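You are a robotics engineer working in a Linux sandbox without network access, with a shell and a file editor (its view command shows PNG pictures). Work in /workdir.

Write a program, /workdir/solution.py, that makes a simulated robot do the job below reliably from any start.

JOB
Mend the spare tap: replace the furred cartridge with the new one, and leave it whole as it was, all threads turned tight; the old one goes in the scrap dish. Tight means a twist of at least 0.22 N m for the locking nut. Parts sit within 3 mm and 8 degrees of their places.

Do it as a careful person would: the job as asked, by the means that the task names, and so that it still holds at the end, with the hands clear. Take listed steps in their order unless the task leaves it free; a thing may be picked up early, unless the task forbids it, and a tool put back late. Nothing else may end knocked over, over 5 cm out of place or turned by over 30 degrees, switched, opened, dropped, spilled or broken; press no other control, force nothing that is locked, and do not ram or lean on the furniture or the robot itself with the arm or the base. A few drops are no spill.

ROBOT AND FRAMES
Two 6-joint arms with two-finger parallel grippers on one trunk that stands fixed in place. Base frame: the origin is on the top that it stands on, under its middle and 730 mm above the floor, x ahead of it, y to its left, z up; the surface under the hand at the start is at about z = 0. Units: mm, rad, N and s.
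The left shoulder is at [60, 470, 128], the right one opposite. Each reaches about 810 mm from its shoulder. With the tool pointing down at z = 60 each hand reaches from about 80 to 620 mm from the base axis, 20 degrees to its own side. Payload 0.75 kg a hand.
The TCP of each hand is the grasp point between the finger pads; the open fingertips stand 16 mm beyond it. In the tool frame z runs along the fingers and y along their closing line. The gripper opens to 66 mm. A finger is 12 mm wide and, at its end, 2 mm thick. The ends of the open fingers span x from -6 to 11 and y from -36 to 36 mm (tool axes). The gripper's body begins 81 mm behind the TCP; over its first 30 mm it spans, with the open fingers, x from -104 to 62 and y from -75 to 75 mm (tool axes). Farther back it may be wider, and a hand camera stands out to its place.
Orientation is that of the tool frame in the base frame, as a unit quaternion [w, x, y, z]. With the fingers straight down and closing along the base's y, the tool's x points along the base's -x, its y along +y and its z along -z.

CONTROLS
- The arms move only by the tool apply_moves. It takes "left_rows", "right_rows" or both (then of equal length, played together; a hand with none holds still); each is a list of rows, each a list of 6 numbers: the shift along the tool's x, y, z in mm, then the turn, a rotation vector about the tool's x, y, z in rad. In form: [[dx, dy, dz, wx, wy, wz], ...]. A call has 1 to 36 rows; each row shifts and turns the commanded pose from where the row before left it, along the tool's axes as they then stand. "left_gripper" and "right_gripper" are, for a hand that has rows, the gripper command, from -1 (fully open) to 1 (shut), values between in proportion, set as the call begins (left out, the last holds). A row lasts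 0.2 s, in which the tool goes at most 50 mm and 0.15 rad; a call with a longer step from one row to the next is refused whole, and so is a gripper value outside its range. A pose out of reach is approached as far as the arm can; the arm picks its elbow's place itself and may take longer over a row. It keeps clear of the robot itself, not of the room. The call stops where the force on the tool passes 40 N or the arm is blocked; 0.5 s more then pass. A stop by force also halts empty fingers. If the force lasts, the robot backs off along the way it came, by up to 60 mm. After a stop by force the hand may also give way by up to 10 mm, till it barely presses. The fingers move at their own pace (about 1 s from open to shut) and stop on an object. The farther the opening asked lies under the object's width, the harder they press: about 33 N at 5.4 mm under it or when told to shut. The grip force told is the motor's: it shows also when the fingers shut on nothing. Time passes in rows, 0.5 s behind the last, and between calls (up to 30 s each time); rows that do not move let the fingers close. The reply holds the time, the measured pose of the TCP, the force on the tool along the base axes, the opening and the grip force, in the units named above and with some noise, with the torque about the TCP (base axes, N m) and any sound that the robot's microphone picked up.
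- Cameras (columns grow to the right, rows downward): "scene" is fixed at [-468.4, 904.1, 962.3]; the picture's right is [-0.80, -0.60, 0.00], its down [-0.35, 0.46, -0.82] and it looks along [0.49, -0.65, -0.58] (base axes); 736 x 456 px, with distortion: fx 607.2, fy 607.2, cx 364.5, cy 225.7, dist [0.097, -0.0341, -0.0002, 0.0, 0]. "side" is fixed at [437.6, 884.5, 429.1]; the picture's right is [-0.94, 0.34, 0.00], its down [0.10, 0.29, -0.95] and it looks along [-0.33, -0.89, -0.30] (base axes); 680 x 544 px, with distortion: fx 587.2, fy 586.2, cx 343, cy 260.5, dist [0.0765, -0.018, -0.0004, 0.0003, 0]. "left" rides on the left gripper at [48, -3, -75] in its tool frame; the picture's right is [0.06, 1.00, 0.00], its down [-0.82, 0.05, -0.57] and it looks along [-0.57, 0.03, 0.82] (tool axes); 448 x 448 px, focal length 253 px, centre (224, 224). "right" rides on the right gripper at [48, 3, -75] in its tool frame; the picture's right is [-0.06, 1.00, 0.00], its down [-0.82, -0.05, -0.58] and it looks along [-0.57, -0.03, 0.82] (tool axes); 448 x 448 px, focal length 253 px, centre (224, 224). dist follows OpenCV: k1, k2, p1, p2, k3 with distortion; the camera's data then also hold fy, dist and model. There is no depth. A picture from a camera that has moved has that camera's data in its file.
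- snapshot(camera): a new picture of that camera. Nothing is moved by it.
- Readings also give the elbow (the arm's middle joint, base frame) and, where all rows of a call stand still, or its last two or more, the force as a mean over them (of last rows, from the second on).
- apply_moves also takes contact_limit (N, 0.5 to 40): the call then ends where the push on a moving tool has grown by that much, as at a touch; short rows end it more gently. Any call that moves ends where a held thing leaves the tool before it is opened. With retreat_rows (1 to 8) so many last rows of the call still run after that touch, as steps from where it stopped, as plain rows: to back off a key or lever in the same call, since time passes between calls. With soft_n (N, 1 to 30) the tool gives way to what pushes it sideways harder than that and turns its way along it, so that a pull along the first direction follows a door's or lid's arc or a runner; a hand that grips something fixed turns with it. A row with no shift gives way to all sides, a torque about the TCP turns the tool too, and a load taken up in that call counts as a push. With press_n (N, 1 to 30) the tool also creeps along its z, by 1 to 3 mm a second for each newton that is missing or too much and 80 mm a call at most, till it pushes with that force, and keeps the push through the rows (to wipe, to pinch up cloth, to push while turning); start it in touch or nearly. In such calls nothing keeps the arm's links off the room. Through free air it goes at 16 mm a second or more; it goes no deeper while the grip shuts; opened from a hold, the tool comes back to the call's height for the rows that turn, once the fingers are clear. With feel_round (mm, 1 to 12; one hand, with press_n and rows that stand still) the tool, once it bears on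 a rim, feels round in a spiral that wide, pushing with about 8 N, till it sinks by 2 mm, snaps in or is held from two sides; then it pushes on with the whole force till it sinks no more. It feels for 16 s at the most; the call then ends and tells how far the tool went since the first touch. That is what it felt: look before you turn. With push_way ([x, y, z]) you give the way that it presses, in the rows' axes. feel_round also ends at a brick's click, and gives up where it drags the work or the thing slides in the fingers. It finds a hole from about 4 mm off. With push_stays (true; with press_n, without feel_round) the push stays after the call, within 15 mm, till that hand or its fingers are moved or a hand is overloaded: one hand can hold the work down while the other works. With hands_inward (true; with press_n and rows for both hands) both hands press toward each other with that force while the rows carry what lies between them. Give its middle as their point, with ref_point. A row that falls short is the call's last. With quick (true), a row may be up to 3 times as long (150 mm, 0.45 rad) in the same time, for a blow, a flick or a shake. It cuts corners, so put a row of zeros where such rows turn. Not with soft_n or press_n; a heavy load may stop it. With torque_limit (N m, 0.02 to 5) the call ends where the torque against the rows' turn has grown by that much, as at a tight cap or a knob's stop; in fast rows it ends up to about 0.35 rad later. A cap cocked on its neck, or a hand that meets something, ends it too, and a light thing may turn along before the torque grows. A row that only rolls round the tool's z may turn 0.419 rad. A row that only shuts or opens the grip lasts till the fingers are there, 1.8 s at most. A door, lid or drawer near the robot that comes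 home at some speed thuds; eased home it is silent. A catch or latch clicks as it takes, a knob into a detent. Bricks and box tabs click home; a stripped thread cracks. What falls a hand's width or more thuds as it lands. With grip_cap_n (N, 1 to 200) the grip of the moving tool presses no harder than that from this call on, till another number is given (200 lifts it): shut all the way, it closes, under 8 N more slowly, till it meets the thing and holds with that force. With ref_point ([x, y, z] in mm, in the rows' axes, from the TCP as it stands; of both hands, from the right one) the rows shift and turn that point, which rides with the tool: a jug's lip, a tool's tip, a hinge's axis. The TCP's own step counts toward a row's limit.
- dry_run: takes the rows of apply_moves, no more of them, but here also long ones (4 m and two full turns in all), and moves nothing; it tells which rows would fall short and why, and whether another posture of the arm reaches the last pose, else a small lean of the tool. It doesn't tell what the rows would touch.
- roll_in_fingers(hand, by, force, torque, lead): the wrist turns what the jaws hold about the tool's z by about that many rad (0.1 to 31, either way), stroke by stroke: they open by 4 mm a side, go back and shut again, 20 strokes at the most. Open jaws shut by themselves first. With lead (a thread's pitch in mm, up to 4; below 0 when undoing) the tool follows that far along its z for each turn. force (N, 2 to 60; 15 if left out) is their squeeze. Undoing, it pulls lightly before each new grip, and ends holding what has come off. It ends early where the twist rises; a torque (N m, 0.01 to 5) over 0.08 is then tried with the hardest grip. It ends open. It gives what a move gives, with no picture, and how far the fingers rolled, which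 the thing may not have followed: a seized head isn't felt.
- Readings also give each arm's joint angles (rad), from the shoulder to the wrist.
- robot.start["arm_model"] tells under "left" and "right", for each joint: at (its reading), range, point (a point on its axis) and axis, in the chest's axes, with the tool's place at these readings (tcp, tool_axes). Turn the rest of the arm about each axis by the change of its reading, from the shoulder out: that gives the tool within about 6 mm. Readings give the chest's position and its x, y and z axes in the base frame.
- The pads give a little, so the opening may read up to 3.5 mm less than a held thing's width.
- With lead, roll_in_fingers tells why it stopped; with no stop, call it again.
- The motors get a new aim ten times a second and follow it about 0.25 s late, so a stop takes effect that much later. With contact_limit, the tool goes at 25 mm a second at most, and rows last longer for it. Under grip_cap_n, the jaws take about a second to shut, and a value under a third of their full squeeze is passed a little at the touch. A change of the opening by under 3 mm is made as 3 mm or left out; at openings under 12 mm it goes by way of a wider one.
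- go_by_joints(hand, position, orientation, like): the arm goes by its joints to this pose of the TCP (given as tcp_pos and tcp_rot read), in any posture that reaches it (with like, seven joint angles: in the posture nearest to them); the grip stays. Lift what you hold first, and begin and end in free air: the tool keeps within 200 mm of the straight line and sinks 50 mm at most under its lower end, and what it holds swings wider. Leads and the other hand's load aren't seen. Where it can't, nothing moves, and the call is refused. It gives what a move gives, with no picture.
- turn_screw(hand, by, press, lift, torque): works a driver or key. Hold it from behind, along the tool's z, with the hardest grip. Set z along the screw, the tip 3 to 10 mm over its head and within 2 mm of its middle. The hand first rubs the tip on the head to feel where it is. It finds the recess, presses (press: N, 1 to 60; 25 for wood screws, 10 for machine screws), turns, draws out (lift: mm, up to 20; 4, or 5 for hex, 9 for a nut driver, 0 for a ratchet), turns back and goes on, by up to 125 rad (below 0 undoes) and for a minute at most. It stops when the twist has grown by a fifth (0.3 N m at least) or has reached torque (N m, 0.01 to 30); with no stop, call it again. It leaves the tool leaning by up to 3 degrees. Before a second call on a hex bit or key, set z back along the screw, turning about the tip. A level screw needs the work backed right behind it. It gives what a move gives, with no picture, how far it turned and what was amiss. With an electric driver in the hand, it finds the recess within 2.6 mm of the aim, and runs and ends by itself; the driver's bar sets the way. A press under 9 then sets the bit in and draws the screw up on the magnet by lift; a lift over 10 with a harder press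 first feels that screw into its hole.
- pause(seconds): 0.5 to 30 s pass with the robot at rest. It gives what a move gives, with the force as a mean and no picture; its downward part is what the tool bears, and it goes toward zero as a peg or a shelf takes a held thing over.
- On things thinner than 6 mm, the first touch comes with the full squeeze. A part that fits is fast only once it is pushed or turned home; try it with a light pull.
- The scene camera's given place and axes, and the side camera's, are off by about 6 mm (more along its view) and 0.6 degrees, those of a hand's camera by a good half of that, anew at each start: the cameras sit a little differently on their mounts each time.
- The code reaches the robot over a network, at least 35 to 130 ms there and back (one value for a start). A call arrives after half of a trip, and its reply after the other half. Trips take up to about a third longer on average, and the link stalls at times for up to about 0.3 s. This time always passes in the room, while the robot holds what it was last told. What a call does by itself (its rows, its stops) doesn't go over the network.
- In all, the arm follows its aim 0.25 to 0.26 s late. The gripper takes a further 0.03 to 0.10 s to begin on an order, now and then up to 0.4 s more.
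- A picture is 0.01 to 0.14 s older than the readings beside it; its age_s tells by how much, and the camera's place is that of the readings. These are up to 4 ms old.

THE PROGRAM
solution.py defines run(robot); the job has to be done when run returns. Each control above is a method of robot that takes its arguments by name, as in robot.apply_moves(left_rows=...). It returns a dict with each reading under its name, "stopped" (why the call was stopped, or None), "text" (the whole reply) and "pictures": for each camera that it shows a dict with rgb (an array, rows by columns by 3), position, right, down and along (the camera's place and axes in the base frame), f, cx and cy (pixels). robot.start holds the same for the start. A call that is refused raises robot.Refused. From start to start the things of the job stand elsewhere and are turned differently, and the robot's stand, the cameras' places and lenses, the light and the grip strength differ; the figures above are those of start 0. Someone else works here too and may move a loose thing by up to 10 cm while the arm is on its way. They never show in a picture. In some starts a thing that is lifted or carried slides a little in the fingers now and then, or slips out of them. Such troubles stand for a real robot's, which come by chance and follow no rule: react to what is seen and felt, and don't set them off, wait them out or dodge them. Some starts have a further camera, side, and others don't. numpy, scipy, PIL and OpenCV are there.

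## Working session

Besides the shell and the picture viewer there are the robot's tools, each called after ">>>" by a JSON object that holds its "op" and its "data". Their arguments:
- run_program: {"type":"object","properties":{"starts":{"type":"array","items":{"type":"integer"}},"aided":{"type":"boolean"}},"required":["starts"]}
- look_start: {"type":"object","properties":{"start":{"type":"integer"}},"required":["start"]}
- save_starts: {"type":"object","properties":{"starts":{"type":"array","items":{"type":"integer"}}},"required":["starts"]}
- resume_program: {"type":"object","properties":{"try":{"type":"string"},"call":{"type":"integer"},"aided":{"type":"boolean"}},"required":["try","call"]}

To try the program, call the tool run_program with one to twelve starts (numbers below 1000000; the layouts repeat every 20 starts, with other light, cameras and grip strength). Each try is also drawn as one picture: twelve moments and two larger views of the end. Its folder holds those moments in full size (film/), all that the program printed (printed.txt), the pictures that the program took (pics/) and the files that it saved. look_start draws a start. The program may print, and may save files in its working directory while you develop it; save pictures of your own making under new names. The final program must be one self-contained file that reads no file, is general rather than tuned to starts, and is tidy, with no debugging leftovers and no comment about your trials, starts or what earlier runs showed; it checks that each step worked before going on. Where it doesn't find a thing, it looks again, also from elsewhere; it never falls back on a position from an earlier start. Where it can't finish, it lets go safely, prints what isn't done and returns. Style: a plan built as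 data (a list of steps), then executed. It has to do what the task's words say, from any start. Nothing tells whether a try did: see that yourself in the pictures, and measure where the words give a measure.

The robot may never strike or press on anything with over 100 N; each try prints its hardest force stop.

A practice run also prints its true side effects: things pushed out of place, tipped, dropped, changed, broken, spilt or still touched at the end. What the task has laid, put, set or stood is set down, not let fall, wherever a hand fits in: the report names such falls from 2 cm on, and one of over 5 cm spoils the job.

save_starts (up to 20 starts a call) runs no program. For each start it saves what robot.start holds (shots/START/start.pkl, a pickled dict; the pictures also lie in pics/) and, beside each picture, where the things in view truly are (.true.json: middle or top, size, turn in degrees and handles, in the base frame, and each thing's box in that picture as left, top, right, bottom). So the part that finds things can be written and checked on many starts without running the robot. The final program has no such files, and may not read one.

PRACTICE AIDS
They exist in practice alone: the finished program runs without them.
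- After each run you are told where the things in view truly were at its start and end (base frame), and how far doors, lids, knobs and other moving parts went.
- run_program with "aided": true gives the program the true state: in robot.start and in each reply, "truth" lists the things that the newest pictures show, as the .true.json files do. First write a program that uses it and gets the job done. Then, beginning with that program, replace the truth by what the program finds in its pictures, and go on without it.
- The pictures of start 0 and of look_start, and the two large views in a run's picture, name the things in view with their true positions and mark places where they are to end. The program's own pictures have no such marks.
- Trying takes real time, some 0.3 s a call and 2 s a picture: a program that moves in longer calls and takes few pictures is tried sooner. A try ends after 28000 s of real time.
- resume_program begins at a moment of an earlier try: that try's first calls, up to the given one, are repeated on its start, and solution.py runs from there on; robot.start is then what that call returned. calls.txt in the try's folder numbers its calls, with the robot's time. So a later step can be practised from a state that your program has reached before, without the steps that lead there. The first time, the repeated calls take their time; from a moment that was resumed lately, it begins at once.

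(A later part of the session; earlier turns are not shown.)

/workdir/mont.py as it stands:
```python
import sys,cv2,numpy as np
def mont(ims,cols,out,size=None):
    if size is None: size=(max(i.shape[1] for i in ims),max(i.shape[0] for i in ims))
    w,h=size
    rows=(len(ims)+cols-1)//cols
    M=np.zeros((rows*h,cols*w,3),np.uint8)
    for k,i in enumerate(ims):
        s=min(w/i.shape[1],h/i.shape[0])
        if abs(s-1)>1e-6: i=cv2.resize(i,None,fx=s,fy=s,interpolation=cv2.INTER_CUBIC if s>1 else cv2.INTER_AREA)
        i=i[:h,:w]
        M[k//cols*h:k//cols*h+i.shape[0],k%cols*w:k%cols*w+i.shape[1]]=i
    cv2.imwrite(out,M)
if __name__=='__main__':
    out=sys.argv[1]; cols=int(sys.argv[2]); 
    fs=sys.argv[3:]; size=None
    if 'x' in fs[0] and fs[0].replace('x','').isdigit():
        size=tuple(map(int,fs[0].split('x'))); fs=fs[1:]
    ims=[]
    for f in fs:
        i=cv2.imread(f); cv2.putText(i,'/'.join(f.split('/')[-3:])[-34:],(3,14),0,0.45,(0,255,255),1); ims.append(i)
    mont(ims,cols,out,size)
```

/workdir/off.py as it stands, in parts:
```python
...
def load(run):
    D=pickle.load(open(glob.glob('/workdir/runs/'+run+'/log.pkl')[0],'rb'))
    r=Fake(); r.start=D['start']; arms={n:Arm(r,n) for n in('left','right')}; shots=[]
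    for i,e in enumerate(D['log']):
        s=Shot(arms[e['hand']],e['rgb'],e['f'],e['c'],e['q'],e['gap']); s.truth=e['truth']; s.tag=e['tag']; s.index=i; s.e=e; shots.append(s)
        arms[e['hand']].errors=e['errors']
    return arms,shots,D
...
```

```bash
cd /workdir && sed -n 1,330p src/g_job.py
```

```text
# ---------------------------------------------------------------- the job

# Places at which the tap is sought, each with the camera's heading (degrees).
OVERVIEWS = [(195, 20, 0), (140, -20, 0), (260, 20, 0), (195, -20, 60), (195, 20, -60), (195, 200, 0), (195, -200, 0)]
# Calibration views: back and to the left of the tap, height, the wrist's roll, its two leans (degrees).
SURVEY_VIEWS = [(30, 0, 270, 0, 15, 0), (0, 0, 230, 75, 0, 0), (0, 0, 230, 160, 0, 0), (40, 30, 240, 100, -15, -15),
                (0, 0, 230, -75, 0, 0), (0, 0, 230, -160, 0, 0), (40, -30, 240, -100, -15, 15)]
WIDE_VIEWS = [(x, y, BOARD_TOP) for x in (40, -130) for y in (-90, 90, -260, 260)]  # in the board's frame
EMPTY = 2.5  # fingers that shut to less than this hold nothing
STROKE = radians(160)
THREAD, STROKE_LEAD = 4.7, 1.33
# Two readings have to pass these twists. They include the wrist's friction, so both lie well over 0.22 N m.
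TIGHT, TIGHT_ENOUGH = 0.36, 0.31


class Job(Bench):
    def __init__(self, robot):
        super().__init__([Arm(robot, name) for name in ("left", "right")])
        self.busy = []

    # -- the steps

    def measure(self):
        """Find the tap and the board, and calibrate both arms on them."""
        for arm in self.arms:
            arm.errors = np.zeros(15)
        self.stand_clear()
        place, shot = self.find_tap()
        self.arms.sort(key=lambda arm: arm is not shot.arm)
        self.survey = Survey(place)
        self.survey.add(shot)
        for arm in self.arms:
            self.engage(arm)
            good = 0
            for view in SURVEY_VIEWS:
                arm.go(*self.survey_pose(arm, *view), within=25, pace=40)
                TAG("survey")  #D
                good += self.survey.add(arm.look())
            if good < len(SURVEY_VIEWS) - 2:
                raise Trouble("the tap is not clear in the pictures")
            if arm is self.arms[0]:
                self.survey.add_board()

    def find_dish(self):
        self.dish = self.seek("dish", self.dish, DISH, RED, 1)

    def find_part(self, name):
        """Look for a part, round where it was and then all over the board, till a close look bears it out."""
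        part, sights = self.parts[name], []
        if part.foot is not None:
            self.tap_has_moved()
        places = placed(self.survey.board, lattice(span(260, 4), span(400, 4), [0]))
        places = places[places[:, 0] > BACK_LIMIT]
        for shot in self.views(part.foot):
            sights = sights[-2:] + [Sight(shot)]
            pose = len(sights) > 1 and Search(part, sights).best(*self.resting_poses(part, places))
            if pose:
                if self.inspect(part, pose[0]):
                    return
                places = places[norm((places - pose[0])[:, :2], axis=1) > 15]
        raise Trouble(f"the {name} is not to be seen")

    def bring(self, name, goal):
        """Bring a part to the "board", the "dish" or the "tap"; one that is on the tap is fitted anew."""
        part = self.parts[name]
        for _ in range(4):
            if part.where == "lost":
                self.find_part(name)
            if part.where == goal != "tap":
                return
            if part.where == "tap":
                part.foot, part.R = self.on_axis(part.foot[2]), rot_z(self.survey.tap[2])
            rib_unknown = part.ribbed and part.where in ("board", "dish") and not self.find_rib(part)
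            route = part.where != "askew" and self.route(part, "board" if rib_unknown else goal)
            if not route:
                self.retrieve(part)
                continue
            arm, grip, stop, foot, yaw = route
            dbg("ROUTE", part.name, part.where, "->", stop, arm.name, np.degrees([heading(-grip[:, 0]), np.arccos(-grip[2, 2])]), foot, np.degrees(yaw))  #D
            self.pick(arm, part, grip)
            if stop == "tap":
                self.mount(arm, part)
            elif stop == "dish":
                self.find_dish()
                self.set_down(arm, part, stop)
            else:
                self.set_down(arm, part, stop, foot, yaw)
            if stop == goal:
                return
        raise Trouble(f"the {name} does not get there")

    def stand_clear(self):
        for arm in self.arms:
            self.rest(arm)

    def recover(self):
        """Free the hands after a failed step. What one still holds is laid on the board, to be looked for anew."""
        for arm in sorted(self.busy, key=lambda arm: arm.held is not None):
            part = arm.held
            arm.bear(0)
            if part is not None:
                arm.shut()
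                part.where, part.foot = "lost", at_height(arm.p, BOARD_TOP)
                arm.hang = part.height + FINGERTIPS
                in_tap = norm((arm.p - self.on_axis(0))[:2]) < 20 and arm.p[2] - arm.hang < self.tap_top()
                if arm.gap > EMPTY and (self.fits(arm, 2 * part.radius) or not in_tap):
                    self.lay_down(arm, part)
            arm.release(arm.ajar)
            arm.go(*arm.within_reach(arm.p - 40 * arm.R[:, 2], arm.R), 5, pace=8)
            self.rise(arm, pace=15)
            arm.open_to(Arm.OPENING)

    # -- moving about

    def nearest(self, point):
        """The hand to look at a point with: the one that holds something, or else the nearer one."""
        return min(self.arms, key=lambda arm: (arm.held is None, norm(arm.shoulder - point)))

    def rest(self, arm):
        """Bring a hand up and in front of its own shoulder."""
        p = arm.home(300)
        arm.go(p, down(0), 25, 40, self.way_to(arm, p, down(0)))
        self.busy = [other for other in self.busy if other is not arm]

    def engage(self, arm):
        """Make this the only hand over the board."""
        for other in self.busy:
            if other is not arm:
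                self.rest(other)
        self.busy = [arm]

    def way_to(self, arm, p, R):
        """The corners of the way to a pose: up, out from the mast, across, in and down."""
        def way_out(at, tool):
            corners = [at, at_height(at, max(at[2], z))]
            if abs(at[1]) < TURN_LIMIT + 40:
                corners.append(np.maximum(corners[1], [TURN_LIMIT, at[1], z]))
            return [arm.within_reach(b, tool) for a, b in zip(corners, corners[1:]) if norm(b - a) > 4]

        if self.survey is None or norm((p - arm.p)[:2]) < 12 and norm(logm(R @ arm.R.T)) < 0.3:
            return []
        z = self.travel_height(arm.p, p, arm.hang)
        return way_out(arm.p, arm.R) + way_out(p, R)[::-1]

    def travel(self, arm, p, R, within):
        self.engage(arm)
        arm.go(p, R, within, via=self.way_to(arm, p, R))

    def rise(self, arm, pace):
        z = self.travel_height(arm.p, arm.p, arm.hang)
        if arm.p[2] < z:
            arm.go(*arm.within_reach(at_height(arm.p, z), arm.R), 5, pace)

    # -- looking

    def survey_pose(self, arm, back, left, z, roll, pitch, lean):
        """A calibration pose, drawn back toward the shoulder as far as the arm needs."""
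        outward = unit(self.on_axis(0) - at_height(arm.shoulder, 0))
        aside = np.cross(UP, outward)
        R = expm(radians(pitch) * aside + radians(lean) * outward) @ down(heading(outward) + radians(roll))
        for further in range(0, 300, 15):
            p = self.on_axis(z) - (back + further) * outward + left * aside
            if arm.ease(p, R) > 0:
                return p, R
        raise Trouble("the tap is out of reach")

    def look_at(self, arm, point, R, z):
        """A picture of a point, past whatever the hand holds, with the tool turned as R and at the height z."""
        seat, turn = arm.mount
        p = point - R @ seat
        rays = [R @ turn @ [aside, -0.4, 1] for aside in ((0,) if arm.held is None else (-0.5, 0.5))]
        places = sorted((p + ray * (z - p[2]) / ray[2] for ray in rays), key=lambda at: norm(at - arm.shoulder))
        for share in np.arange(0, 1, 0.04):
            for p in places:
                p = p + share * (arm.home(z) - p)
                if self.room(arm, p, R, self.obstacles(tap=False)) > 0:
                    self.travel(arm, p, R, 6)
                    return arm.look()
        raise Trouble("there is no room to look from")

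    def find_tap(self):
        """The tap's rough place and a picture of it: its lever's dots are sought, and then seen from right above."""
        def look(place, yaw):
            point = at_height(place, LEVER_TOP)
            TAG("overview")  #D
            shot = self.look_at(self.nearest(point), point, down(radians(yaw)), 330)
            dots = find_dots(shot, point, 250)
            if dots is None:
                return None, shot
            red, blue = shot.camera().on_plane(dots, point)
            dbg("dots", red, np.degrees(heading(blue - red)))  #D
            return np.r_[(red - rot_z(heading(blue - red)) @ LEVER_DOTS[0])[:2], heading(blue - red)], shot

        for *place, yaw in OVERVIEWS:
            first, shot = look(place, yaw)
            if first is not None:
                second, shot = look(first, yaw)
                if second is not None and norm((second - first)[:2]) < 45 and abs(wrap(second[2] - first[2])) < 0.4:
                    return second, shot
        raise Trouble("the tap is not to be seen")

    def views(self, near):
        """Wide pictures: of the place `near`, or without one those of the survey, and then of all the board."""
        points = list(placed(self.survey.board, WIDE_VIEWS))
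        if near is None:
            yield from (view["shot"] for view in self.survey.views[::-1])
        else:
            points = sorted(points + [at_height(near, BOARD_TOP)], key=lambda point: norm((point - near)[:2]))
        for point in points:
            arm = self.nearest(point)
            for turn in radians((0, 100, -100)):
                TAG("wide")  #D
                yield self.look_at(arm, point, down(heading(point - arm.shoulder) + turn), 240)

    def seek(self, name, near, *shape):
        """The place of the plate or the dish, once a picture bears out the one before it."""
        shots = []
        for shot in self.views(near):
            shots.append(shot)
            place = find_rectangle(shots, *shape)
            if place is not None and near is not None and norm((place - near)[:2]) < 10:
                return place
            near = place
        raise Trouble(f"the {name} is not to be seen")

    def tap_has_moved(self):
        """Look from afar whether the tap has been moved, and if so place it anew."""
        place = self.seek("tap", self.survey.tap, PLATE, WOOD, -1, self.survey.tap[2])
        moved = norm((place - self.survey.tap) * [1, 1, 90]) > 7
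        dbg("plate", (place - self.survey.tap) * [1, 1, 57.3])  #D
        if moved:
            self.survey.tap = place
            self.survey.follow(self.busy[0].look())
        return moved

    def close_views(self, part, middle, first):
        """Close pictures of a place from all sides that leave room for a hand, beginning at the heading `first`."""
        obstacles = [(place, box, margin + 6) for place, box, margin in self.obstacles(part)]
        arms = sorted(self.arms, key=lambda arm: norm(arm.shoulder - middle))
        for turn in ALL_ROUND:
            for arm, distance, lean in product(arms, (65, 95, 125, 155), (15, 0, 30)):
                R = rot_z(first) @ grips([turn], lean)[0]
                p = middle - distance * R[:, 2]
                if self.way_room(arm, p, R, obstacles) > 0.4:
                    self.travel(arm, p, R, 4)
                    TAG("inspect " + part.name)  #D
                    yield Sight(arm.look())
                    break

    def inspect(self, part, near):
        """Look closely whether a part is at this place, and how it stands or lies there."""
        outward = heading(near - self.nearest(near).shoulder)
        search = Search(part, list(islice(self.close_views(part, near, outward), 3)))
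        middles, axes = self.resting_poses(part, near + lattice(span(18, 3), span(18, 3), [0]))
        if part.handle:
            top_shows = any(find_dots(sight.shot, near, 35) is not None for sight in search.sights)
            right_way = axes[:, 2] >= 0 if top_shows else axes[:, 2] <= 0
            middles, axes = middles[right_way], axes[right_way]
        pose = search.best(middles, axes)
        R = pose and search.orientation(*pose)
        if R is None:
            return False
        foot = pose[0] - pose[1] * part.height / 2
        on_tap = norm((foot - self.on_axis(0))[:2]) < 8 and foot[2] > part.seat - 8
        ground = foot[2] if on_tap else self.grounded([pose[0]])[0, 2]
        where = "tap" if on_tap else "dish" if beside(pose[0], self.dish, DISH) == 0 else "board"
        if R[2, 2] > np.cos(radians(11)) and abs(foot[2] - ground) < 7:
            guess = at_height(pose[0], ground), rot_z(heading(R[:, 0]))
            fits = [sight.pose(part, *guess, (6, 6, 6 * on_tap, 0)) for sight in search.sights]
            if not any(fits):
                return False
            foot, R = next(fit for fit in fits if fit)
            foot = foot if on_tap else at_height(foot, ground)
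        elif where != "dish" or part.name != "old cartridge" or pose[0][2] > DISH[4] + part.radius + 4:
            where = "askew"
        part.where, part.foot, part.R = where, foot, R
        dbg("FOUND", part.name, where, foot, R[:, 2] * 10, LAST.get(NAMES[part.name]))  #D
        return True

    def find_rib(self, part):
        """Look round a standing cartridge till its rib shows. Tells whether it did."""
        for sight in self.close_views(part, part.middle, part.yaw):
            self.sight_part(part, sight.shot)
            if sight.rib_turn(part.foot, part.R) is not None:
                return True
        return False

    def sight_tap(self, shot):
        """Place the tap anew by its plate and its top. Tells whether that top is as it should be."""
        self.survey.follow(shot)
        sight, stack = Sight(shot), self.stack()
        if stack:
            pose = sight.pose(stack[0], self.on_axis(stack[0].foot[2]), rot_z(self.survey.tap[2]), (5, 5, 0, 0))
        else:
            score, *pose = sight.settle(NECK_RINGS, self.on_axis(0), np.eye(3), (5, 5, 0, 0))
            dbg("neck", round(score, 2), pose[0])  #D
            pose = pose if score > CLEAR else None
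        dbg("tap", self.survey.tap * [1, 1, 57.3], None if pose is None else pose[0] - self.on_axis(0))  #D
        if pose is not None:
            self.survey.tap = np.r_[pose[0][:2], self.survey.tap[2]]
        return pose is not None

    def sight_part(self, part, shot):
        """Bring the place of a part that stands under the hand up to date."""
        if part.where == "tap":
            pose = (self.on_axis(0), rot_z(self.survey.tap[2])) if self.sight_tap(shot) else None
        else:
            pose = Sight(shot).pose(part, part.foot, part.R, (9, 9, 0, 0))
        if pose is None:
            part.where = "lost"
            raise Trouble(f"the {part.name} is not where it was")
        part.foot, part.R = at_height(pose[0], part.foot[2]), pose[1]

    def hover(self, arm, part, foot, R):
        """Hold the part over a place and look how it sits between the fingers. Tells whether its rib shows."""
        self.travel(arm, *arm.holding(foot, R), 2)
        TAG("held " + part.name)  #D
        shot = arm.look()
        if arm.gap < EMPTY:
            raise Trouble(f"the {part.name} is not in the hand")
        (p, tool), (offset, turn) = arm.pose_at(shot.q), arm.grasp
        sight = Sight(shot)
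        pose = sight.pose(part, p + tool @ offset - 6 * UP, tool @ turn, (4, 4, 11, radians(9)), p, tool[:, 1])
        if pose is not None:
            arm.grasp = (pose[0] - p) @ tool, tool.T @ pose[1]
            dbg("in hand", tool @ (arm.grasp[0] - offset), np.degrees(logm(pose[1] @ (tool @ turn).T)))  #D
        return part.ribbed and pose is not None and sight.rib_turn(*pose) is not None

    # -- taking and leaving a part
```

```bash
cd /workdir && sed -n 331,600p src/g_job.py; cat src/h_plan.py; cat src/t_full.py t_full.py 2>/dev/null
```

```text
    def pick(self, arm, part, grip):
        """Look at a part, grip it, free it and lift it."""
        on_tap = part.where == "tap"
        self.engage(arm)
        arm.open_to(part.opening)
        self.travel(arm, part.foot + (part.height + 30) * UP, part.R @ grip, 1.5)
        TAG("above " + part.name)  #D
        self.sight_part(part, arm.look())
        R = part.R @ grip
        arm.go(part.foot + part.hold * UP, R, 0.8, pace=12, via=[(part.foot + (part.height + 24) * UP, R)])
        if on_tap and part.joint == "thread":
            arm.roll(self.stroke(arm, -1))
        self.grip(arm, part)
        if on_tap:
            if part.joint == "thread":
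                self.unscrew(arm, part)
                R = down(heading(-arm.R[:, 0]))
            arm.go(self.on_axis(arm.p[2] + 12), R, 4, pace=3)
        arm.hold(part, part.hold * UP, grip, part.hold)
        self.rise(arm, pace=8 if on_tap else 25)

    @staticmethod
    def fits(arm, width):
        return -4.5 < arm.gap - width < 3

    def grip(self, arm, part, width=None):
        arm.shut()
        if not self.fits(arm, width or 2 * part.radius):
            part.where = "lost"
            raise Trouble(f"the {part.name} is not between the fingers")

    @staticmethod
    def lower(arm, p, R):
        """Lower the hand in short steps till it is at `p` or what it holds rests on something."""
        height = max(arm.p[2] - p[2], 0)
        for z in np.linspace(height, 0, int(height / 6.5) + 2)[1:]:
            arm.step(p + z * UP, R, pace=2, learn=False)
            dbg("lower", round(z), arm.p - p - z * UP, arm.force)  #D
            if arm.p[2] - p[2] - z > 6.5:
                return

    @staticmethod
    def let_go(arm, part):
        """Open the fingers and take them straight up, clear of the part."""
        arm.release(part.opening)
        arm.go(at_height(arm.p, part.foot[2] + part.height + 30), arm.R, 4, pace=12)

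    def place_for(self, arm, part, grip, where):
        """The place (foot, yaw) at which a held part is best left."""
        ease, foot, yaw = self.relay((arm, grip), part) if where == "board" else (0, None, None)
        if ease < 0.1:
            _, foot, yaw = self.end_pose([(arm, grip)], part, where)
        if foot is None:
            raise Trouble(f"there is no place for the {part.name} within reach")
        return foot, yaw

    def set_down(self, arm, part, where, *place):
        """Stand the held part at a place (foot, yaw), or without one at the best."""
        foot, yaw = place or self.place_for(arm, part, arm.grasp[1].T, where)
        self.hover(arm, part, foot + 35 * UP, rot_z(yaw))
        arm.go(*arm.holding(foot + 16 * UP, rot_z(yaw)), 2, pace=15)
        self.lower(arm, *arm.holding(foot - 2 * UP, rot_z(yaw)))
        part.where, part.foot, part.R = where, foot, rot_z(yaw)
        self.let_go(arm, part)
        TAG("left " + part.name)  #D
        self.sight_part(part, arm.look())

    def lay_down(self, arm, part):
        """Lower a part onto the board by feel, however it sits between the fingers."""
        grip = arm.grasp[1].T if arm.grasp[1][2, 2] < -0.9 else part.grips[0]
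        self.rise(arm, pace=6)
        part.foot, yaw = self.place_for(arm, part, grip, "board")
        self.travel(arm, part.foot + (arm.hang + 5) * UP, rot_z(yaw) @ grip, 3)
        self.lower(arm, part.foot + FINGERTIPS * UP, rot_z(yaw) @ grip)

    # -- a part that has fallen

    def retrieve(self, part):
        """Take up a part that lies askew or in an awkward place, and stand it on the board."""
        arm, tcp, grip, width = self.any_grip(part)
        R = part.R @ grip
        dbg("RETRIEVE", part.name, arm.name, "tool z", R[:, 2] * 10, "lean on part", np.degrees(np.arccos(-grip[2, 2])).round(), width)  #D
        self.engage(arm)
        arm.open_to(width + FETCH_PLAY)
        p, back = part.foot + part.R @ tcp, FETCH_WAY[-1][0] * R[:, 2]
        self.travel(arm, p - back, R, 1.5)
        TAG("fetch " + part.name)  #D
        part.where = "lost"
        if not Search(part, [Sight(arm.look())]).still_there(by_handle=width < 2 * part.radius):
            raise Trouble(f"the {part.name} is not where it was")
        arm.go(p, R, 1.2, pace=10)
        self.grip(arm, part, width)
        arm.hold(part, tcp, grip, part.height + FINGERTIPS)
        arm.go(p - back, R, 5, pace=10)
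        room, other = self.second_grip(part, tcp, grip)
        if room > 0 and (grip[2, 2] >= FROM_ABOVE or self.end_pose([(arm, grip)], part, "board")[0] < 0.1):
            arm = self.hand_over(arm, part, other)
        self.set_down(arm, part, "board")

    def hand_over(self, giver, part, grip):
        """Hold a part out to the other hand, which looks at it and takes it by its top. Gives that hand."""
        taker = next(arm for arm in self.arms if arm is not giver)
        self.travel(giver, *giver.holding(*self.meeting(giver, taker, grip)), 3)
        foot, R = giver.p + giver.R @ giver.grasp[0], giver.R @ giver.grasp[1]

        def over(height):
            return foot + height * R[:, 2], R @ grip

        self.busy.append(taker)
        taker.open_to(part.opening)
        taker.go(*over(part.height + 30), 1.5, via=[over(part.height + 70)])
        TAG("offered " + part.name)  #D
        pose = Sight(taker.look()).pose(part, foot, R, (7, 7, 7, radians(13)), giver.p, giver.R[:, 1])
        if pose is None:
            raise Trouble(f"the {part.name} is not to be seen in the other hand")
        dbg("offered", (pose[0] - foot) @ R, np.degrees(logm(R.T @ pose[1])))  #D
        foot, R = pose[0], pose[1] if part.handle else frames(pose[1][:, 2], R[:, 0])
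        taker.go(*over(part.hold), 1.0, pace=10, via=[over(part.height + 24)])
        self.grip(taker, part)
        taker.hold(part, part.hold * UP, grip, part.hold)
        giver.release(giver.ajar + 7)
        giver.go(giver.p - 60 * giver.R[:, 2], giver.R, 5, pace=12)
        self.engage(taker)
        return taker

    # -- at the tap

    def mount(self, arm, part):
        """Put the held part on the tap, make it fast, and look whether it sits right."""
        def facing():
            if part.joint == "thread":
                return down(heading(self.on_axis(0) - arm.shoulder) + STROKE) @ arm.grasp[1]
            return rot_z(self.survey.tap[2])

        top = self.tap_top()
        for _ in range(2):
            p, tool = arm.holding(self.on_axis(top + 14), facing())
            TAG("tap for " + part.name)  #D
            if self.sight_tap(self.look_at(arm, self.on_axis(top), tool, p[2])) or not self.tap_has_moved():
                break
        R = facing()
        rib_shows = self.hover(arm, part, self.on_axis(top + 14), R)
        if part.ribbed and not rib_shows:
            raise Trouble(f"the rib of the {part.name} is not to be seen")
        arm.go(*arm.holding(self.on_axis(part.entry + 4), R), 0.5, pace=5, via=[arm.holding(self.on_axis(top + 8), R)])
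        TAG("entry " + part.name); arm.look()  #D
        arm.heard = ""
        self.insert(arm, part, self.on_axis(part.seat + THREAD * (part.joint == "thread")), R)
        arm.held, part.where, part.foot = None, "tap", self.on_axis(part.seat)
        if part.joint == "thread":
            self.screw(arm, part)
        self.let_go(arm, part)
        if part.joint == "push":
            self.press(arm, part)
        TAG("left " + part.name)  #D
        pose = Sight(arm.look()).pose(part, self.on_axis(part.seat + 4), R, (3, 3, 9, 0))
        dbg("sits", None if pose is None else (pose[0] - part.foot, np.degrees(logm(pose[1] @ R.T)[2]).round(1)))  #D
        if pose is None or pose[0][2] > part.seat + 3.5 or part.handle and norm(logm(pose[1] @ R.T)) > radians(5):
            part.where = "lost"
            raise Trouble(f"the {part.name} does not sit right")

    def insert(self, arm, part, foot, R):
        """Lower the held part to `foot`; where it sticks, stir it under a light push and go on."""
        for size in (0, 1.2, 2.0, 3.0, 2.0, 1.2):
            if size:
                z = arm.p[2] - 4
                ring = [arm.holding(foot + size * rot_z(angle)[:, 0], R @ rot_z(radians(3 * size) * np.sin(angle / 2)))
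                        for angle in np.linspace(0, 4 * pi, 17)]
                ring = [(at_height(p, z), tool) for p, tool in ring + [arm.holding(foot, R)]]
                arm.step(*ring[-1], pace=2, via=ring[:-1], learn=False)
                dbg("STIR", size, arm.p - ring[-1][0], arm.force)  #D
            self.lower(arm, *arm.holding(foot - 2 * UP, R))
            short = arm.p[2] - arm.holding(foot, R)[0][2]
            dbg("short", round(short, 1))  #D
            if short < 4.5:
                arm.bear(0)
                return
        raise Trouble(f"the {part.name} does not go home")

    def press(self, arm, part):
        """Press on a part with both fingertips till it snaps home."""
        R, top = down(heading(-arm.R[:, 0])), part.seat + part.pad[1] + FINGERTIPS
        arm.open_to(2 * part.pad[0] - 4)
        arm.go(self.on_axis(top + 6), R, 1.2, pace=8)
        arm.step(self.on_axis(top - 1), R, pace=2, learn=False)
        for give in range(-5, -41, -5):
            if arm.heard.rfind("snap") > arm.heard.rfind("pop") or arm.force[2] > 31:
                break
            arm.bear(give)
        arm.bear(0)
        if "snap" not in arm.heard: dbg("NO SNAP")  #D
        arm.go(self.on_axis(part.seat + part.height + 30), R, 4, pace=8)
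        arm.open_to(part.opening)

    @staticmethod
    def stroke(arm, end):
        """The roll that is left to the counterclockwise (+1) or clockwise (-1) end of the wrist's way."""
        return end * STROKE - arm.q[5] * np.sign(arm.chain.state(arm.q)[2][5, 2])

    def regrip(self, arm, part, end, rise):
        """Let go of the nut, roll the wrist back to one end of its way and grip it `rise` over its seat."""
        arm.open_to(part.opening)
        arm.roll(self.stroke(arm, end))
        p, R = self.on_axis(part.seat + part.hold + np.clip(rise, 0, THREAD)), down(heading(-arm.R[:, 0]))
        if norm((arm.p - p) * [1, 1, 0.7]) > 1.3 or norm(logm(R @ arm.R.T)) > 0.015:
            arm.go(p, R, 1.0)
        self.grip(arm, part)

    def unscrew(self, arm, part):
        """Turn the nut, stroke by stroke, till a light pull lifts it."""
        arm.roll(0.5, pace=0.1)
        for stroke in range(1, 9):
            arm.roll(self.stroke(arm, 1), pace=0.3)
            dbg("stroke", arm.p, arm.gap, arm.twist)  #D
            if stroke * STROKE_LEAD > THREAD:
                p, R = self.on_axis(arm.p[2]), down(heading(-arm.R[:, 0]))
                arm.step(p + 9 * UP, R, pace=4, learn=False)
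                dbg("pull", arm.p[2] - p[2], arm.force)  #D
                if arm.p[2] - p[2] > 5.5:
                    return
                arm.step(p, R, pace=4, learn=False)
            self.regrip(arm, part, -1, stroke * STROKE_LEAD)
        raise Trouble("the nut does not come off")

    def screw(self, arm, part):
        """Turn the nut down, stroke by stroke, and then in small steps till it is tight."""
        for stroke in range(1, 8):
            arm.bear(-1.5)
            stopped = arm.roll(self.stroke(arm, -1), pace=0.25 if stroke < 3 else 0.1, torque_limit=0.15)
            dbg("stroke", arm.p, arm.gap, arm.twist, stopped, np.degrees(arm.q[5]))  #D
            arm.bear(0)
            if stopped:
                break
            self.regrip(arm, part, 1, THREAD - stroke * STROKE_LEAD)
        if not stopped or stroke < 3:
            raise Trouble("the nut does not run down its thread")
        if self.stroke(arm, -1) > -radians(25):
            self.regrip(arm, part, 0, 0)
        twists = [0]
        for _ in range(9):
            arm.roll(-radians(2.5), pace=0.03)
            twists = sorted(twists + [arm.twist])
            dbg("tighten", arm.twist, arm.p, arm.gap)  #D
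            if twists[-2] > TIGHT:
                break
        arm.bear(0)
        if twists[-2] < TIGHT_ENOUGH:
            raise Trouble("the nut does not get tight")


# ---------------------------------------------------------------- the plan

PLAN = [("find the tap and calibrate the arms", Job.measure, ()),
        ("find the scrap dish", Job.find_dish, ()),
        ("find the new cartridge", Job.find_part, ("new cartridge",)),
        ("take the lever off", Job.bring, ("lever", "board")),
        ("take the dome off", Job.bring, ("dome", "board")),
        ("unscrew the locking nut", Job.bring, ("nut", "board")),
        ("put the old cartridge in the scrap dish", Job.bring, ("old cartridge", "dish")),
        ("fit the new cartridge", Job.bring, ("new cartridge", "tap")),
        ("screw the locking nut on tight", Job.bring, ("nut", "tap")),
        ("press the dome on", Job.bring, ("dome", "tap")),
        ("press the lever on", Job.bring, ("lever", "tap")),
        ("take the hands away", Job.stand_clear, ())]
ATTEMPTS = 5


def carry_out(job, text, action, arguments, troubled=False):
    """Try a step till it works, freeing the hand after each trouble. Tells whether it did work."""
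    for _ in range(ATTEMPTS):
        try:
            if troubled:
                job.recover()
            dbg("=====", text, job.arms[0].robot._n - 1)  #D
            action(job, *arguments)
            return True
        except Trouble as trouble:
            print(f"Trying to {text}: {trouble}.")
            log_trouble(job, trouble)  #D
            troubled = True
    return False


def run(robot):
    job = Job(robot)
    JOB.append(job)  #D
    for number, step in enumerate(PLAN):
        if not carry_out(job, *step):
            carry_out(job, *PLAN[-1], troubled=True)
            print("Not done: " + "; ".join(text for text, _, _ in PLAN[number:-1]) + ".")
            return
    print("The tap is mended.")
def run(robot):
    try: prog.run(robot)
    except Exception as e:
        dbg('CRASH',traceback.format_exc()); print('CRASH',repr(e))
    finally:
        job=JOB[0]; dump(robot,tap=TAP0[0] if TAP0 else job.survey and job.survey.tap,board=job.survey and job.survey.board)
```

```bash
cd /workdir && for s in 101 107; do echo "== $s"; cat runs/038_start$s/printed.txt | head; grep -nE "^(=====|TROUBLE|rectangle|ROUTE)" runs/038_start$s/dbg.txt | cut -c1-200 | head -80; done; cat off.py show2.py
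```

```text
== 101
Trying to put the old cartridge in the scrap dish: the dish is not to be seen.
The tap is mended.
1:===== find the tap and calibrate the arms 0
23:rectangle (np.float32(0.9852022), array([297.,  54.,   0.]))
40:===== find the scrap dish 35
41:rectangle (np.float32(0.14341357), array([ 189., -168.,    0.]))
42:rectangle (np.float32(0.7315291), array([ 189. , -159. ,    1.4]))
43:rectangle (np.float32(0.7924661), array([ 189. , -159. ,    1.4]))
44:===== find the new cartridge 35
58:===== take the lever off 43
60:ROUTE lever tap -> board left [-90.   0.] [208.6 292.9  15. ] -0.3714699805746508
87:===== take the dome off 67
89:ROUTE dome tap -> board left [-0.  0.] [298.1 212.3  15. ] -0.38747338757662775
114:===== unscrew the locking nut 89
116:ROUTE nut tap -> board left [-0.  0.] [357.7 152.   15. ] -0.36993267102721356
150:===== put the old cartridge in the scrap dish 129
152:ROUTE old cartridge tap -> dish right [30. 15.] [ 189. -159.   19.] -0.374189854295186
167:rectangle (np.float32(0.23405945), array([ 189. , -168. ,    1.4]))
169:rectangle (np.float32(0.2355262), array([ 189. , -168. ,    1.4]))
171:rectangle (np.float32(0.46888894), array([ 192. , -162. ,    1.4]))
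173:rectangle (np.float32(0.37401834), array([ 189. , -162. ,    1.5]))
175:rectangle (np.float32(0.2943856), array([ 189. , -162. ,    1.4]))
177:rectangle (np.float32(0.35929805), array([ 192. , -162. ,    1.4]))
179:rectangle (np.float32(0.3034795), array([ 192. , -162. ,    1.4]))
181:rectangle (np.float32(0.1444), array([ 192. , -162. ,    1.4]))
183:rectangle (np.float32(0.10999677), array([ 189. , -162. ,    1.4]))
185:rectangle (np.float32(0.10999677), array([ 189. , -162. ,    1.4]))
187:rectangle (np.float32(0.10414474), array([ 189. , -162. ,    1.4]))
189:rectangle (np.float32(0.10348418), array([ 192. , -162. ,    1.4]))
191:rectangle (np.float32(0.10348418), array([ 192. , -162. ,    1.4]))
193:rectangle (np.float32(0.03604903), array([ 336. , -453. ,    0.9]))
195:rectangle (np.float32(0.03604903), array([ 336. , -453. ,    0.9]))
197:rectangle (np.float32(0.03604903), array([ 336. , -453. ,    0.9]))
199:rectangle (np.float32(0.03604903), array([ 336. , -453. ,    0.9]))
201:rectangle (np.float32(0.03604903), array([ 336. , -453. ,    0.9]))
203:rectangle (np.float32(0.03604903), array([ 336. , -453. ,    0.9]))
205:rectangle (np.float32(0.040999956), array([ 192. , -162. ,    1.4]))
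207:rectangle (np.float32(0.09361883), array([ 192. , -162. ,    1.4]))
209:rectangle (np.float32(0.09361883), array([ 192. , -162. ,    1.4]))
211:rectangle (np.float32(0.17914858), array([ 192. , -162. ,    1.4]))
213:rectangle (np.float32(0.24288484), array([ 192. , -162. ,    1.4]))
215:rectangle (np.float32(0.24288484), array([ 192. , -162. ,    1.4]))
217:rectangle (np.float32(0.23616707), array([ 192. , -162. ,    1.4]))
219:rectangle (np.float32(0.3351866), array([ 192. , -162. ,    1.4]))
220:TROUBLE the dish is not to be seen [('bring', 1301), ('find_dish', 1262), ('seek', 1441)] 195
235:===== put the old cartridge in the scrap dish 211
238:rectangle (np.float32(0.7584179), array([249.2,  43. ,   0. ]))
269:ROUTE old cartridge board -> dish right [30. 15.] [ 189. -159.   19.] -0.12844368071725099
277:rectangle (np.float32(0.26534766), array([ 189. , -168. ,    1.4]))
279:rectangle (np.float32(0.2885056), array([ 189. , -168. ,    1.4]))
281:rectangle (np.float32(0.48301423), array([ 192. , -162. ,    1.4]))
283:rectangle (np.float32(0.38608646), array([ 189. , -162. ,    1.5]))
294:===== fit the new cartridge 270
304:ROUTE new cartridge board -> tap right [30. 15.] [247.1  42.8 111. ] -0.07888160700665943
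335:===== screw the locking nut on tight 298
337:ROUTE nut board -> tap left [-0.  0.] [245.2  41.  123. ] -0.06631093099010525
393:===== press the dome on 356
395:ROUTE dome board -> tap left [-0.  0.] [247.   42.4 119. ] -0.36678112577087
434:===== press the lever on 394
436:ROUTE lever board -> tap left [-90.   0.] [246.6  42.6 161. ] -0.4819806660468241
475:===== take the hands away 432
== 107
Trying to put the old cartridge in the scrap dish: stopped in row 18 (right hand): the held thing left the tool; the commanded pose is now the measured one.
Trying to put the old cartridge in the scrap dish: the dish is not to be seen.
Trying to put the old cartridge in the scrap dish: stopped in row 6 (right hand): the held thing left the tool; the commanded pose is now the measured one.
Trying to press the lever on: the lever is not where it was.
The tap is mended.
1:===== find the tap and calibrate the arms 0
24:rectangle (np.float32(0.85123307), array([240.,  51.,  -0.]))
41:===== find the scrap dish 36
42:rectangle (np.float32(0.11139332), array([ 180. , -186. ,   -0.1]))
43:rectangle (np.float32(0.69938403), array([ 189. , -177. ,    1.5]))
44:rectangle (np.float32(0.7289886), array([ 189. , -174. ,    1.5]))
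45:===== find the new cartridge 36
59:===== take the lever off 43
61:ROUTE lever tap -> board left [-90.   0.] [304.5 158.6  15. ] -0.9850049932497176
83:===== take the dome off 62
85:ROUTE dome tap -> board left [-0.  0.] [155.6 221.2  15. ] -0.9747818910103947
107:===== unscrew the locking nut 81
109:ROUTE nut tap -> board left [-0.  0.] [231.3 259.9  15. ] -0.9812621783876322
137:===== put the old cartridge in the scrap dish 115
139:ROUTE old cartridge tap -> dish right [15. 15.] [ 189. -174.   19.] -61.011416764000614
153:rectangle (np.float32(0.0355), array([480. , 507. ,  -0.3]))
155:rectangle (np.float32(0.26083717), array([ 189. , -180. ,    1.5]))
157:rectangle (np.float32(0.54259485), array([ 189. , -180. ,   -1.5]))
159:rectangle (np.float32(0.28716007), array([ 186. , -180. ,   -1.5]))
161:rectangle (np.float32(0.30036557), array([ 186. , -177. ,    1.5]))
163:rectangle (np.float32(0.28706783), array([ 186. , -177. ,    1.5]))
165:rectangle (np.float32(0.1786522), array([ 189. , -177. ,    1.5]))
167:rectangle (np.float32(0.32310984), array([ 189. , -177. ,    1.5]))
169:rectangle (np.float32(0.39753896), array([ 189. , -177. ,    1.5]))
171:rectangle (np.float32(0.32203475), array([ 189. , -180. ,   -1.5]))
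173:rectangle (np.float32(0.2144748), array([ 189. , -180. ,   -1.5]))
175:rectangle (np.float32(0.17104523), array([ 189. , -180. ,   -1.5]))
177:rectangle (np.float32(0.17104523), array([ 189. , -180. ,   -1.5]))
179:rectangle (np.float32(0.0345), array([ 300. , -435. ,    0.8]))
181:rectangle (np.float32(0.0345), array([ 300. , -435. ,    0.8]))
183:rectangle (np.float32(0.0345), array([ 300. , -435. ,    0.8]))
185:rectangle (np.float32(0.0345), array([ 300. , -435. ,    0.8]))
187:rectangle (np.float32(0.0345), array([ 300. , -435. ,    0.8]))
189:rectangle (np.float32(0.0345), array([ 300. , -435. ,    0.8]))
192:TROUBLE stopped in row 18 (right hand): the held thing left the tool; the commanded pose is now the measured one [('bring', 1301), ('find_dish', 1262), ('seek', 1435), ('views', 1430), ('look_at',
197:===== put the old cartridge in the scrap dish 171
200:rectangle (np.float32(0.40866268), array([191.9,  40. ,  -0. ]))
251:ROUTE old cartridge board -> dish right [-30.  15.] [ 189. -174.   19.] 29.001207399552154
259:rectangle (np.float32(0.052171618), array([ 279. , -108. ,   -0.3]))
261:rectangle (np.float32(0.2440412), array([ 189. , -180. ,    1.5]))
263:rectangle (np.float32(0.53695947), array([ 189. , -177. ,    1.5]))
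265:rectangle (np.float32(0.21708487), array([ 186. , -177. ,    1.5]))
267:rectangle (np.float32(0.23683713), array([ 186. , -177. ,    1.5]))
269:rectangle (np.float32(0.19702765), array([ 186. , -180. ,   -1.5]))
271:rectangle (np.float32(0.09547794), array([ 189. , -180. ,   -1.5]))
273:rectangle (np.float32(0.25397426), array([ 189. , -180. ,   -1.5]))
275:rectangle (np.float32(0.34195104), array([ 189. , -180. ,   -1.5]))
277:rectangle (np.float32(0.28001764), array([ 189. , -180. ,   -1.5]))
279:rectangle (np.float32(0.16452548), array([ 189. , -180. ,   -1.5]))
281:rectangle (np.float32(0.12671112), array([ 189. , -180. ,   -1.5]))
283:rectangle (np.float32(0.12671112), array([ 189. , -180. ,   -1.5]))
285:rectangle (np.float32(0.03496622), array([183., 531.,  -0.]))
287:rectangle (np.float32(0.03496622), array([183., 531.,  -0.]))
289:rectangle (np.float32(0.034333333), array([ 297. , -435. ,    0.8]))
291:rectangle (np.float32(0.034333333), array([ 297. , -435. ,    0.8]))
293:rectangle (np.float32(0.034333333), array([ 297. , -435. ,    0.8]))
295:rectangle (np.float32(0.034333333), array([ 297. , -435. ,    0.8]))
297:rectangle (np.float32(0.04926282), array([ 189. , -180. ,   -1.5]))
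299:rectangle (np.float32(0.09205823), array([ 189. , -180. ,   -1.5]))
301:rectangle (np.float32(0.09205823), array([ 189. , -180. ,   -1.5]))
303:rectangle (np.float32(0.19362518), array([ 189. , -180. ,   -1.5]))
305:rectangle (np.float32(0.2215317), array([ 189. , -180. ,   -1.5]))
307:rectangle (np.float32(0.2215317), array([ 189. , -180. ,   -1.5]))
309:rectangle (np.float32(0.36853498), array([ 189. , -180. ,   -1.5]))
311:rectangle (np.float32(0.45415032), array([ 189. , -180. ,   -1.5]))
312:TROUBLE the dish is not to be seen [('bring', 1301), ('find_dish', 1262), ('seek', 1441)] 286
326:===== put the old cartridge in the scrap dish 301
329:rectangle (np.float32(0.38717663), array([191.9,  40. ,  -0. ]))
347:ROUTE old cartridge board -> dish right [30. 15.] [ 189. -174.   19.] -31.181851393464083
359:TROUBLE stopped in row 6 (right hand): the held thing left the tool; the commanded pose is now the measured one [('bring', 1297), ('pick', 1567), ('rise', 1369), ('go', 381), ('step', 363), ('play
363:===== put the old cartridge in the scrap dish 336
366:rectangle (np.float32(0.38284025), array([191.9,  40. ,  -0. ]))
383:ROUTE old cartridge board -> dish right [30. 15.] [ 189. -174.   19.] -31.222944413052343
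393:rectangle (np.float32(0.040978655), array([480. , 516. ,  -0.3]))
395:rectangle (np.float32(0.2310051), array([ 189. , -180. ,    1.5]))
397:rectangle (np.float32(0.51120615), array([ 189. , -177. ,    1.5]))
399:rectangle (np.float32(0.26548278), array([ 186. , -177. ,    1.5]))
401:rectangle (np.float32(0.27622208), array([ 186. , -177. ,    1.5]))
403:rectangle (np.float32(0.274369), array([ 189. , -177. ,    1.5]))
405:rectangle (np.float32(0.17756318), array([ 189. , -180. ,    1.5]))
import sys; sys.path.insert(0,'/workdir')
import dev; dev._f[0]=open('/tmp/dbg.txt','w')
from prog import *
import prog, glob, time
from mont import mont
class Fake: pass
def load(run):
    D=pickle.load(open(glob.glob('/workdir/runs/'+run+'/log.pkl')[0],'rb'))
    r=Fake(); r.start=D['start']; arms={n:Arm(r,n) for n in('left','right')}; shots=[]
    for i,e in enumerate(D['log']):
        s=Shot(arms[e['hand']],e['rgb'],e['f'],e['c'],e['q'],e['gap']); s.truth=e['truth']; s.tag=e['tag']; s.index=i; s.e=e; shots.append(s)
        arms[e['hand']].errors=e['errors']
    return arms,shots,D
def resurvey(arms,shots):
    for a in arms.values(): a.errors=np.zeros(15)
    ov=[s for s in shots if s.tag=='overview']
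    tap=find_rectangle(ov,PLATE,-1); board=find_rectangle(ov,BOARD,1); S=Survey(tap,board)
    for a in sorted(arms.values(),key=lambda a:norm(a.shoulder[:2]-tap[:2])):
        for s in shots:
            if s.arm is a and s.tag in('overview','survey'): S.add(s)
    return S
def free_cam(S,v):
    c0=v['shot'].camera()
    def cam(x): return Camera(c0.p+x[:3],expm(x[3:])@c0.R,c0.f,c0.centre)
    def m(x):
        c=cam(x); r=[edge_misses(c,S.tap,S.board,v['edges'])]; w=[np.full(len(r[0]),.1)]
        if v['dots'] is not None: r.append((c.project(placed(S.tap,LEVER_DOTS+LEVER_SEAT*UP))-v['dots']).ravel()); w.append(np.full(4,1.))
        return np.concatenate(r),np.concatenate(w)
    x=np.zeros(6)
    for sc in(2,.7,.3): x=robust_fit(m,x,np.zeros(6),np.array([5,5,5,.03,.03,.03]),sc)
    return x,cam(x),m(x)[0]
import sys,pickle,cv2,glob,re,numpy as np
from mont import mont
# show2.py 'runglob' 'tag regex' cols crop scale [max]
cols=int(sys.argv[3]); crop=eval(sys.argv[4]); sc=float(sys.argv[5]); ims=[]
for run in sorted(glob.glob('runs/'+sys.argv[1])):
    try: D=pickle.load(open(run+'/log.pkl','rb'))['log']
    except Exception: continue
    for i,e in enumerate(D):
        if re.search(sys.argv[2],e['tag']):
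            im=cv2.resize(e['rgb'][crop[2]:crop[3],crop[0]:crop[1],::-1].copy(),None,fx=sc,fy=sc,interpolation=cv2.INTER_CUBIC)
            cv2.putText(im,f"{run[5:].replace('_start','/')} {i} {e['tag']}",(3,14),0,0.45,(0,255,255),1); ims.append(im)
mont(ims[:int(sys.argv[6]) if len(sys.argv)>6 else 99],cols,'v/a.png')
```

```bash
cd /workdir && python3 - <<'E'
import pickle,cv2
from mont import mont
ims=[]
for run in ('038_start101','038_start107'):
    D=pickle.load(open('runs/'+run+'/log.pkl','rb'))['log']
    idx=[i for i,e in enumerate(D) if e['tag'].startswith('above old')][0]
    for i in range(idx+1,idx+7):
        e=D[i]; im=cv2.resize(e['rgb'][...,::-1].copy(),None,fx=.7,fy=.7); cv2.putText(im,f"{run[9:]} {i} {e['tag']} {e['hand']}",(3,14),0,0.45,(0,255,255),1); ims.append(im)
mont(ims,6,'v/a.png')
E
```

```text
(no output)
```

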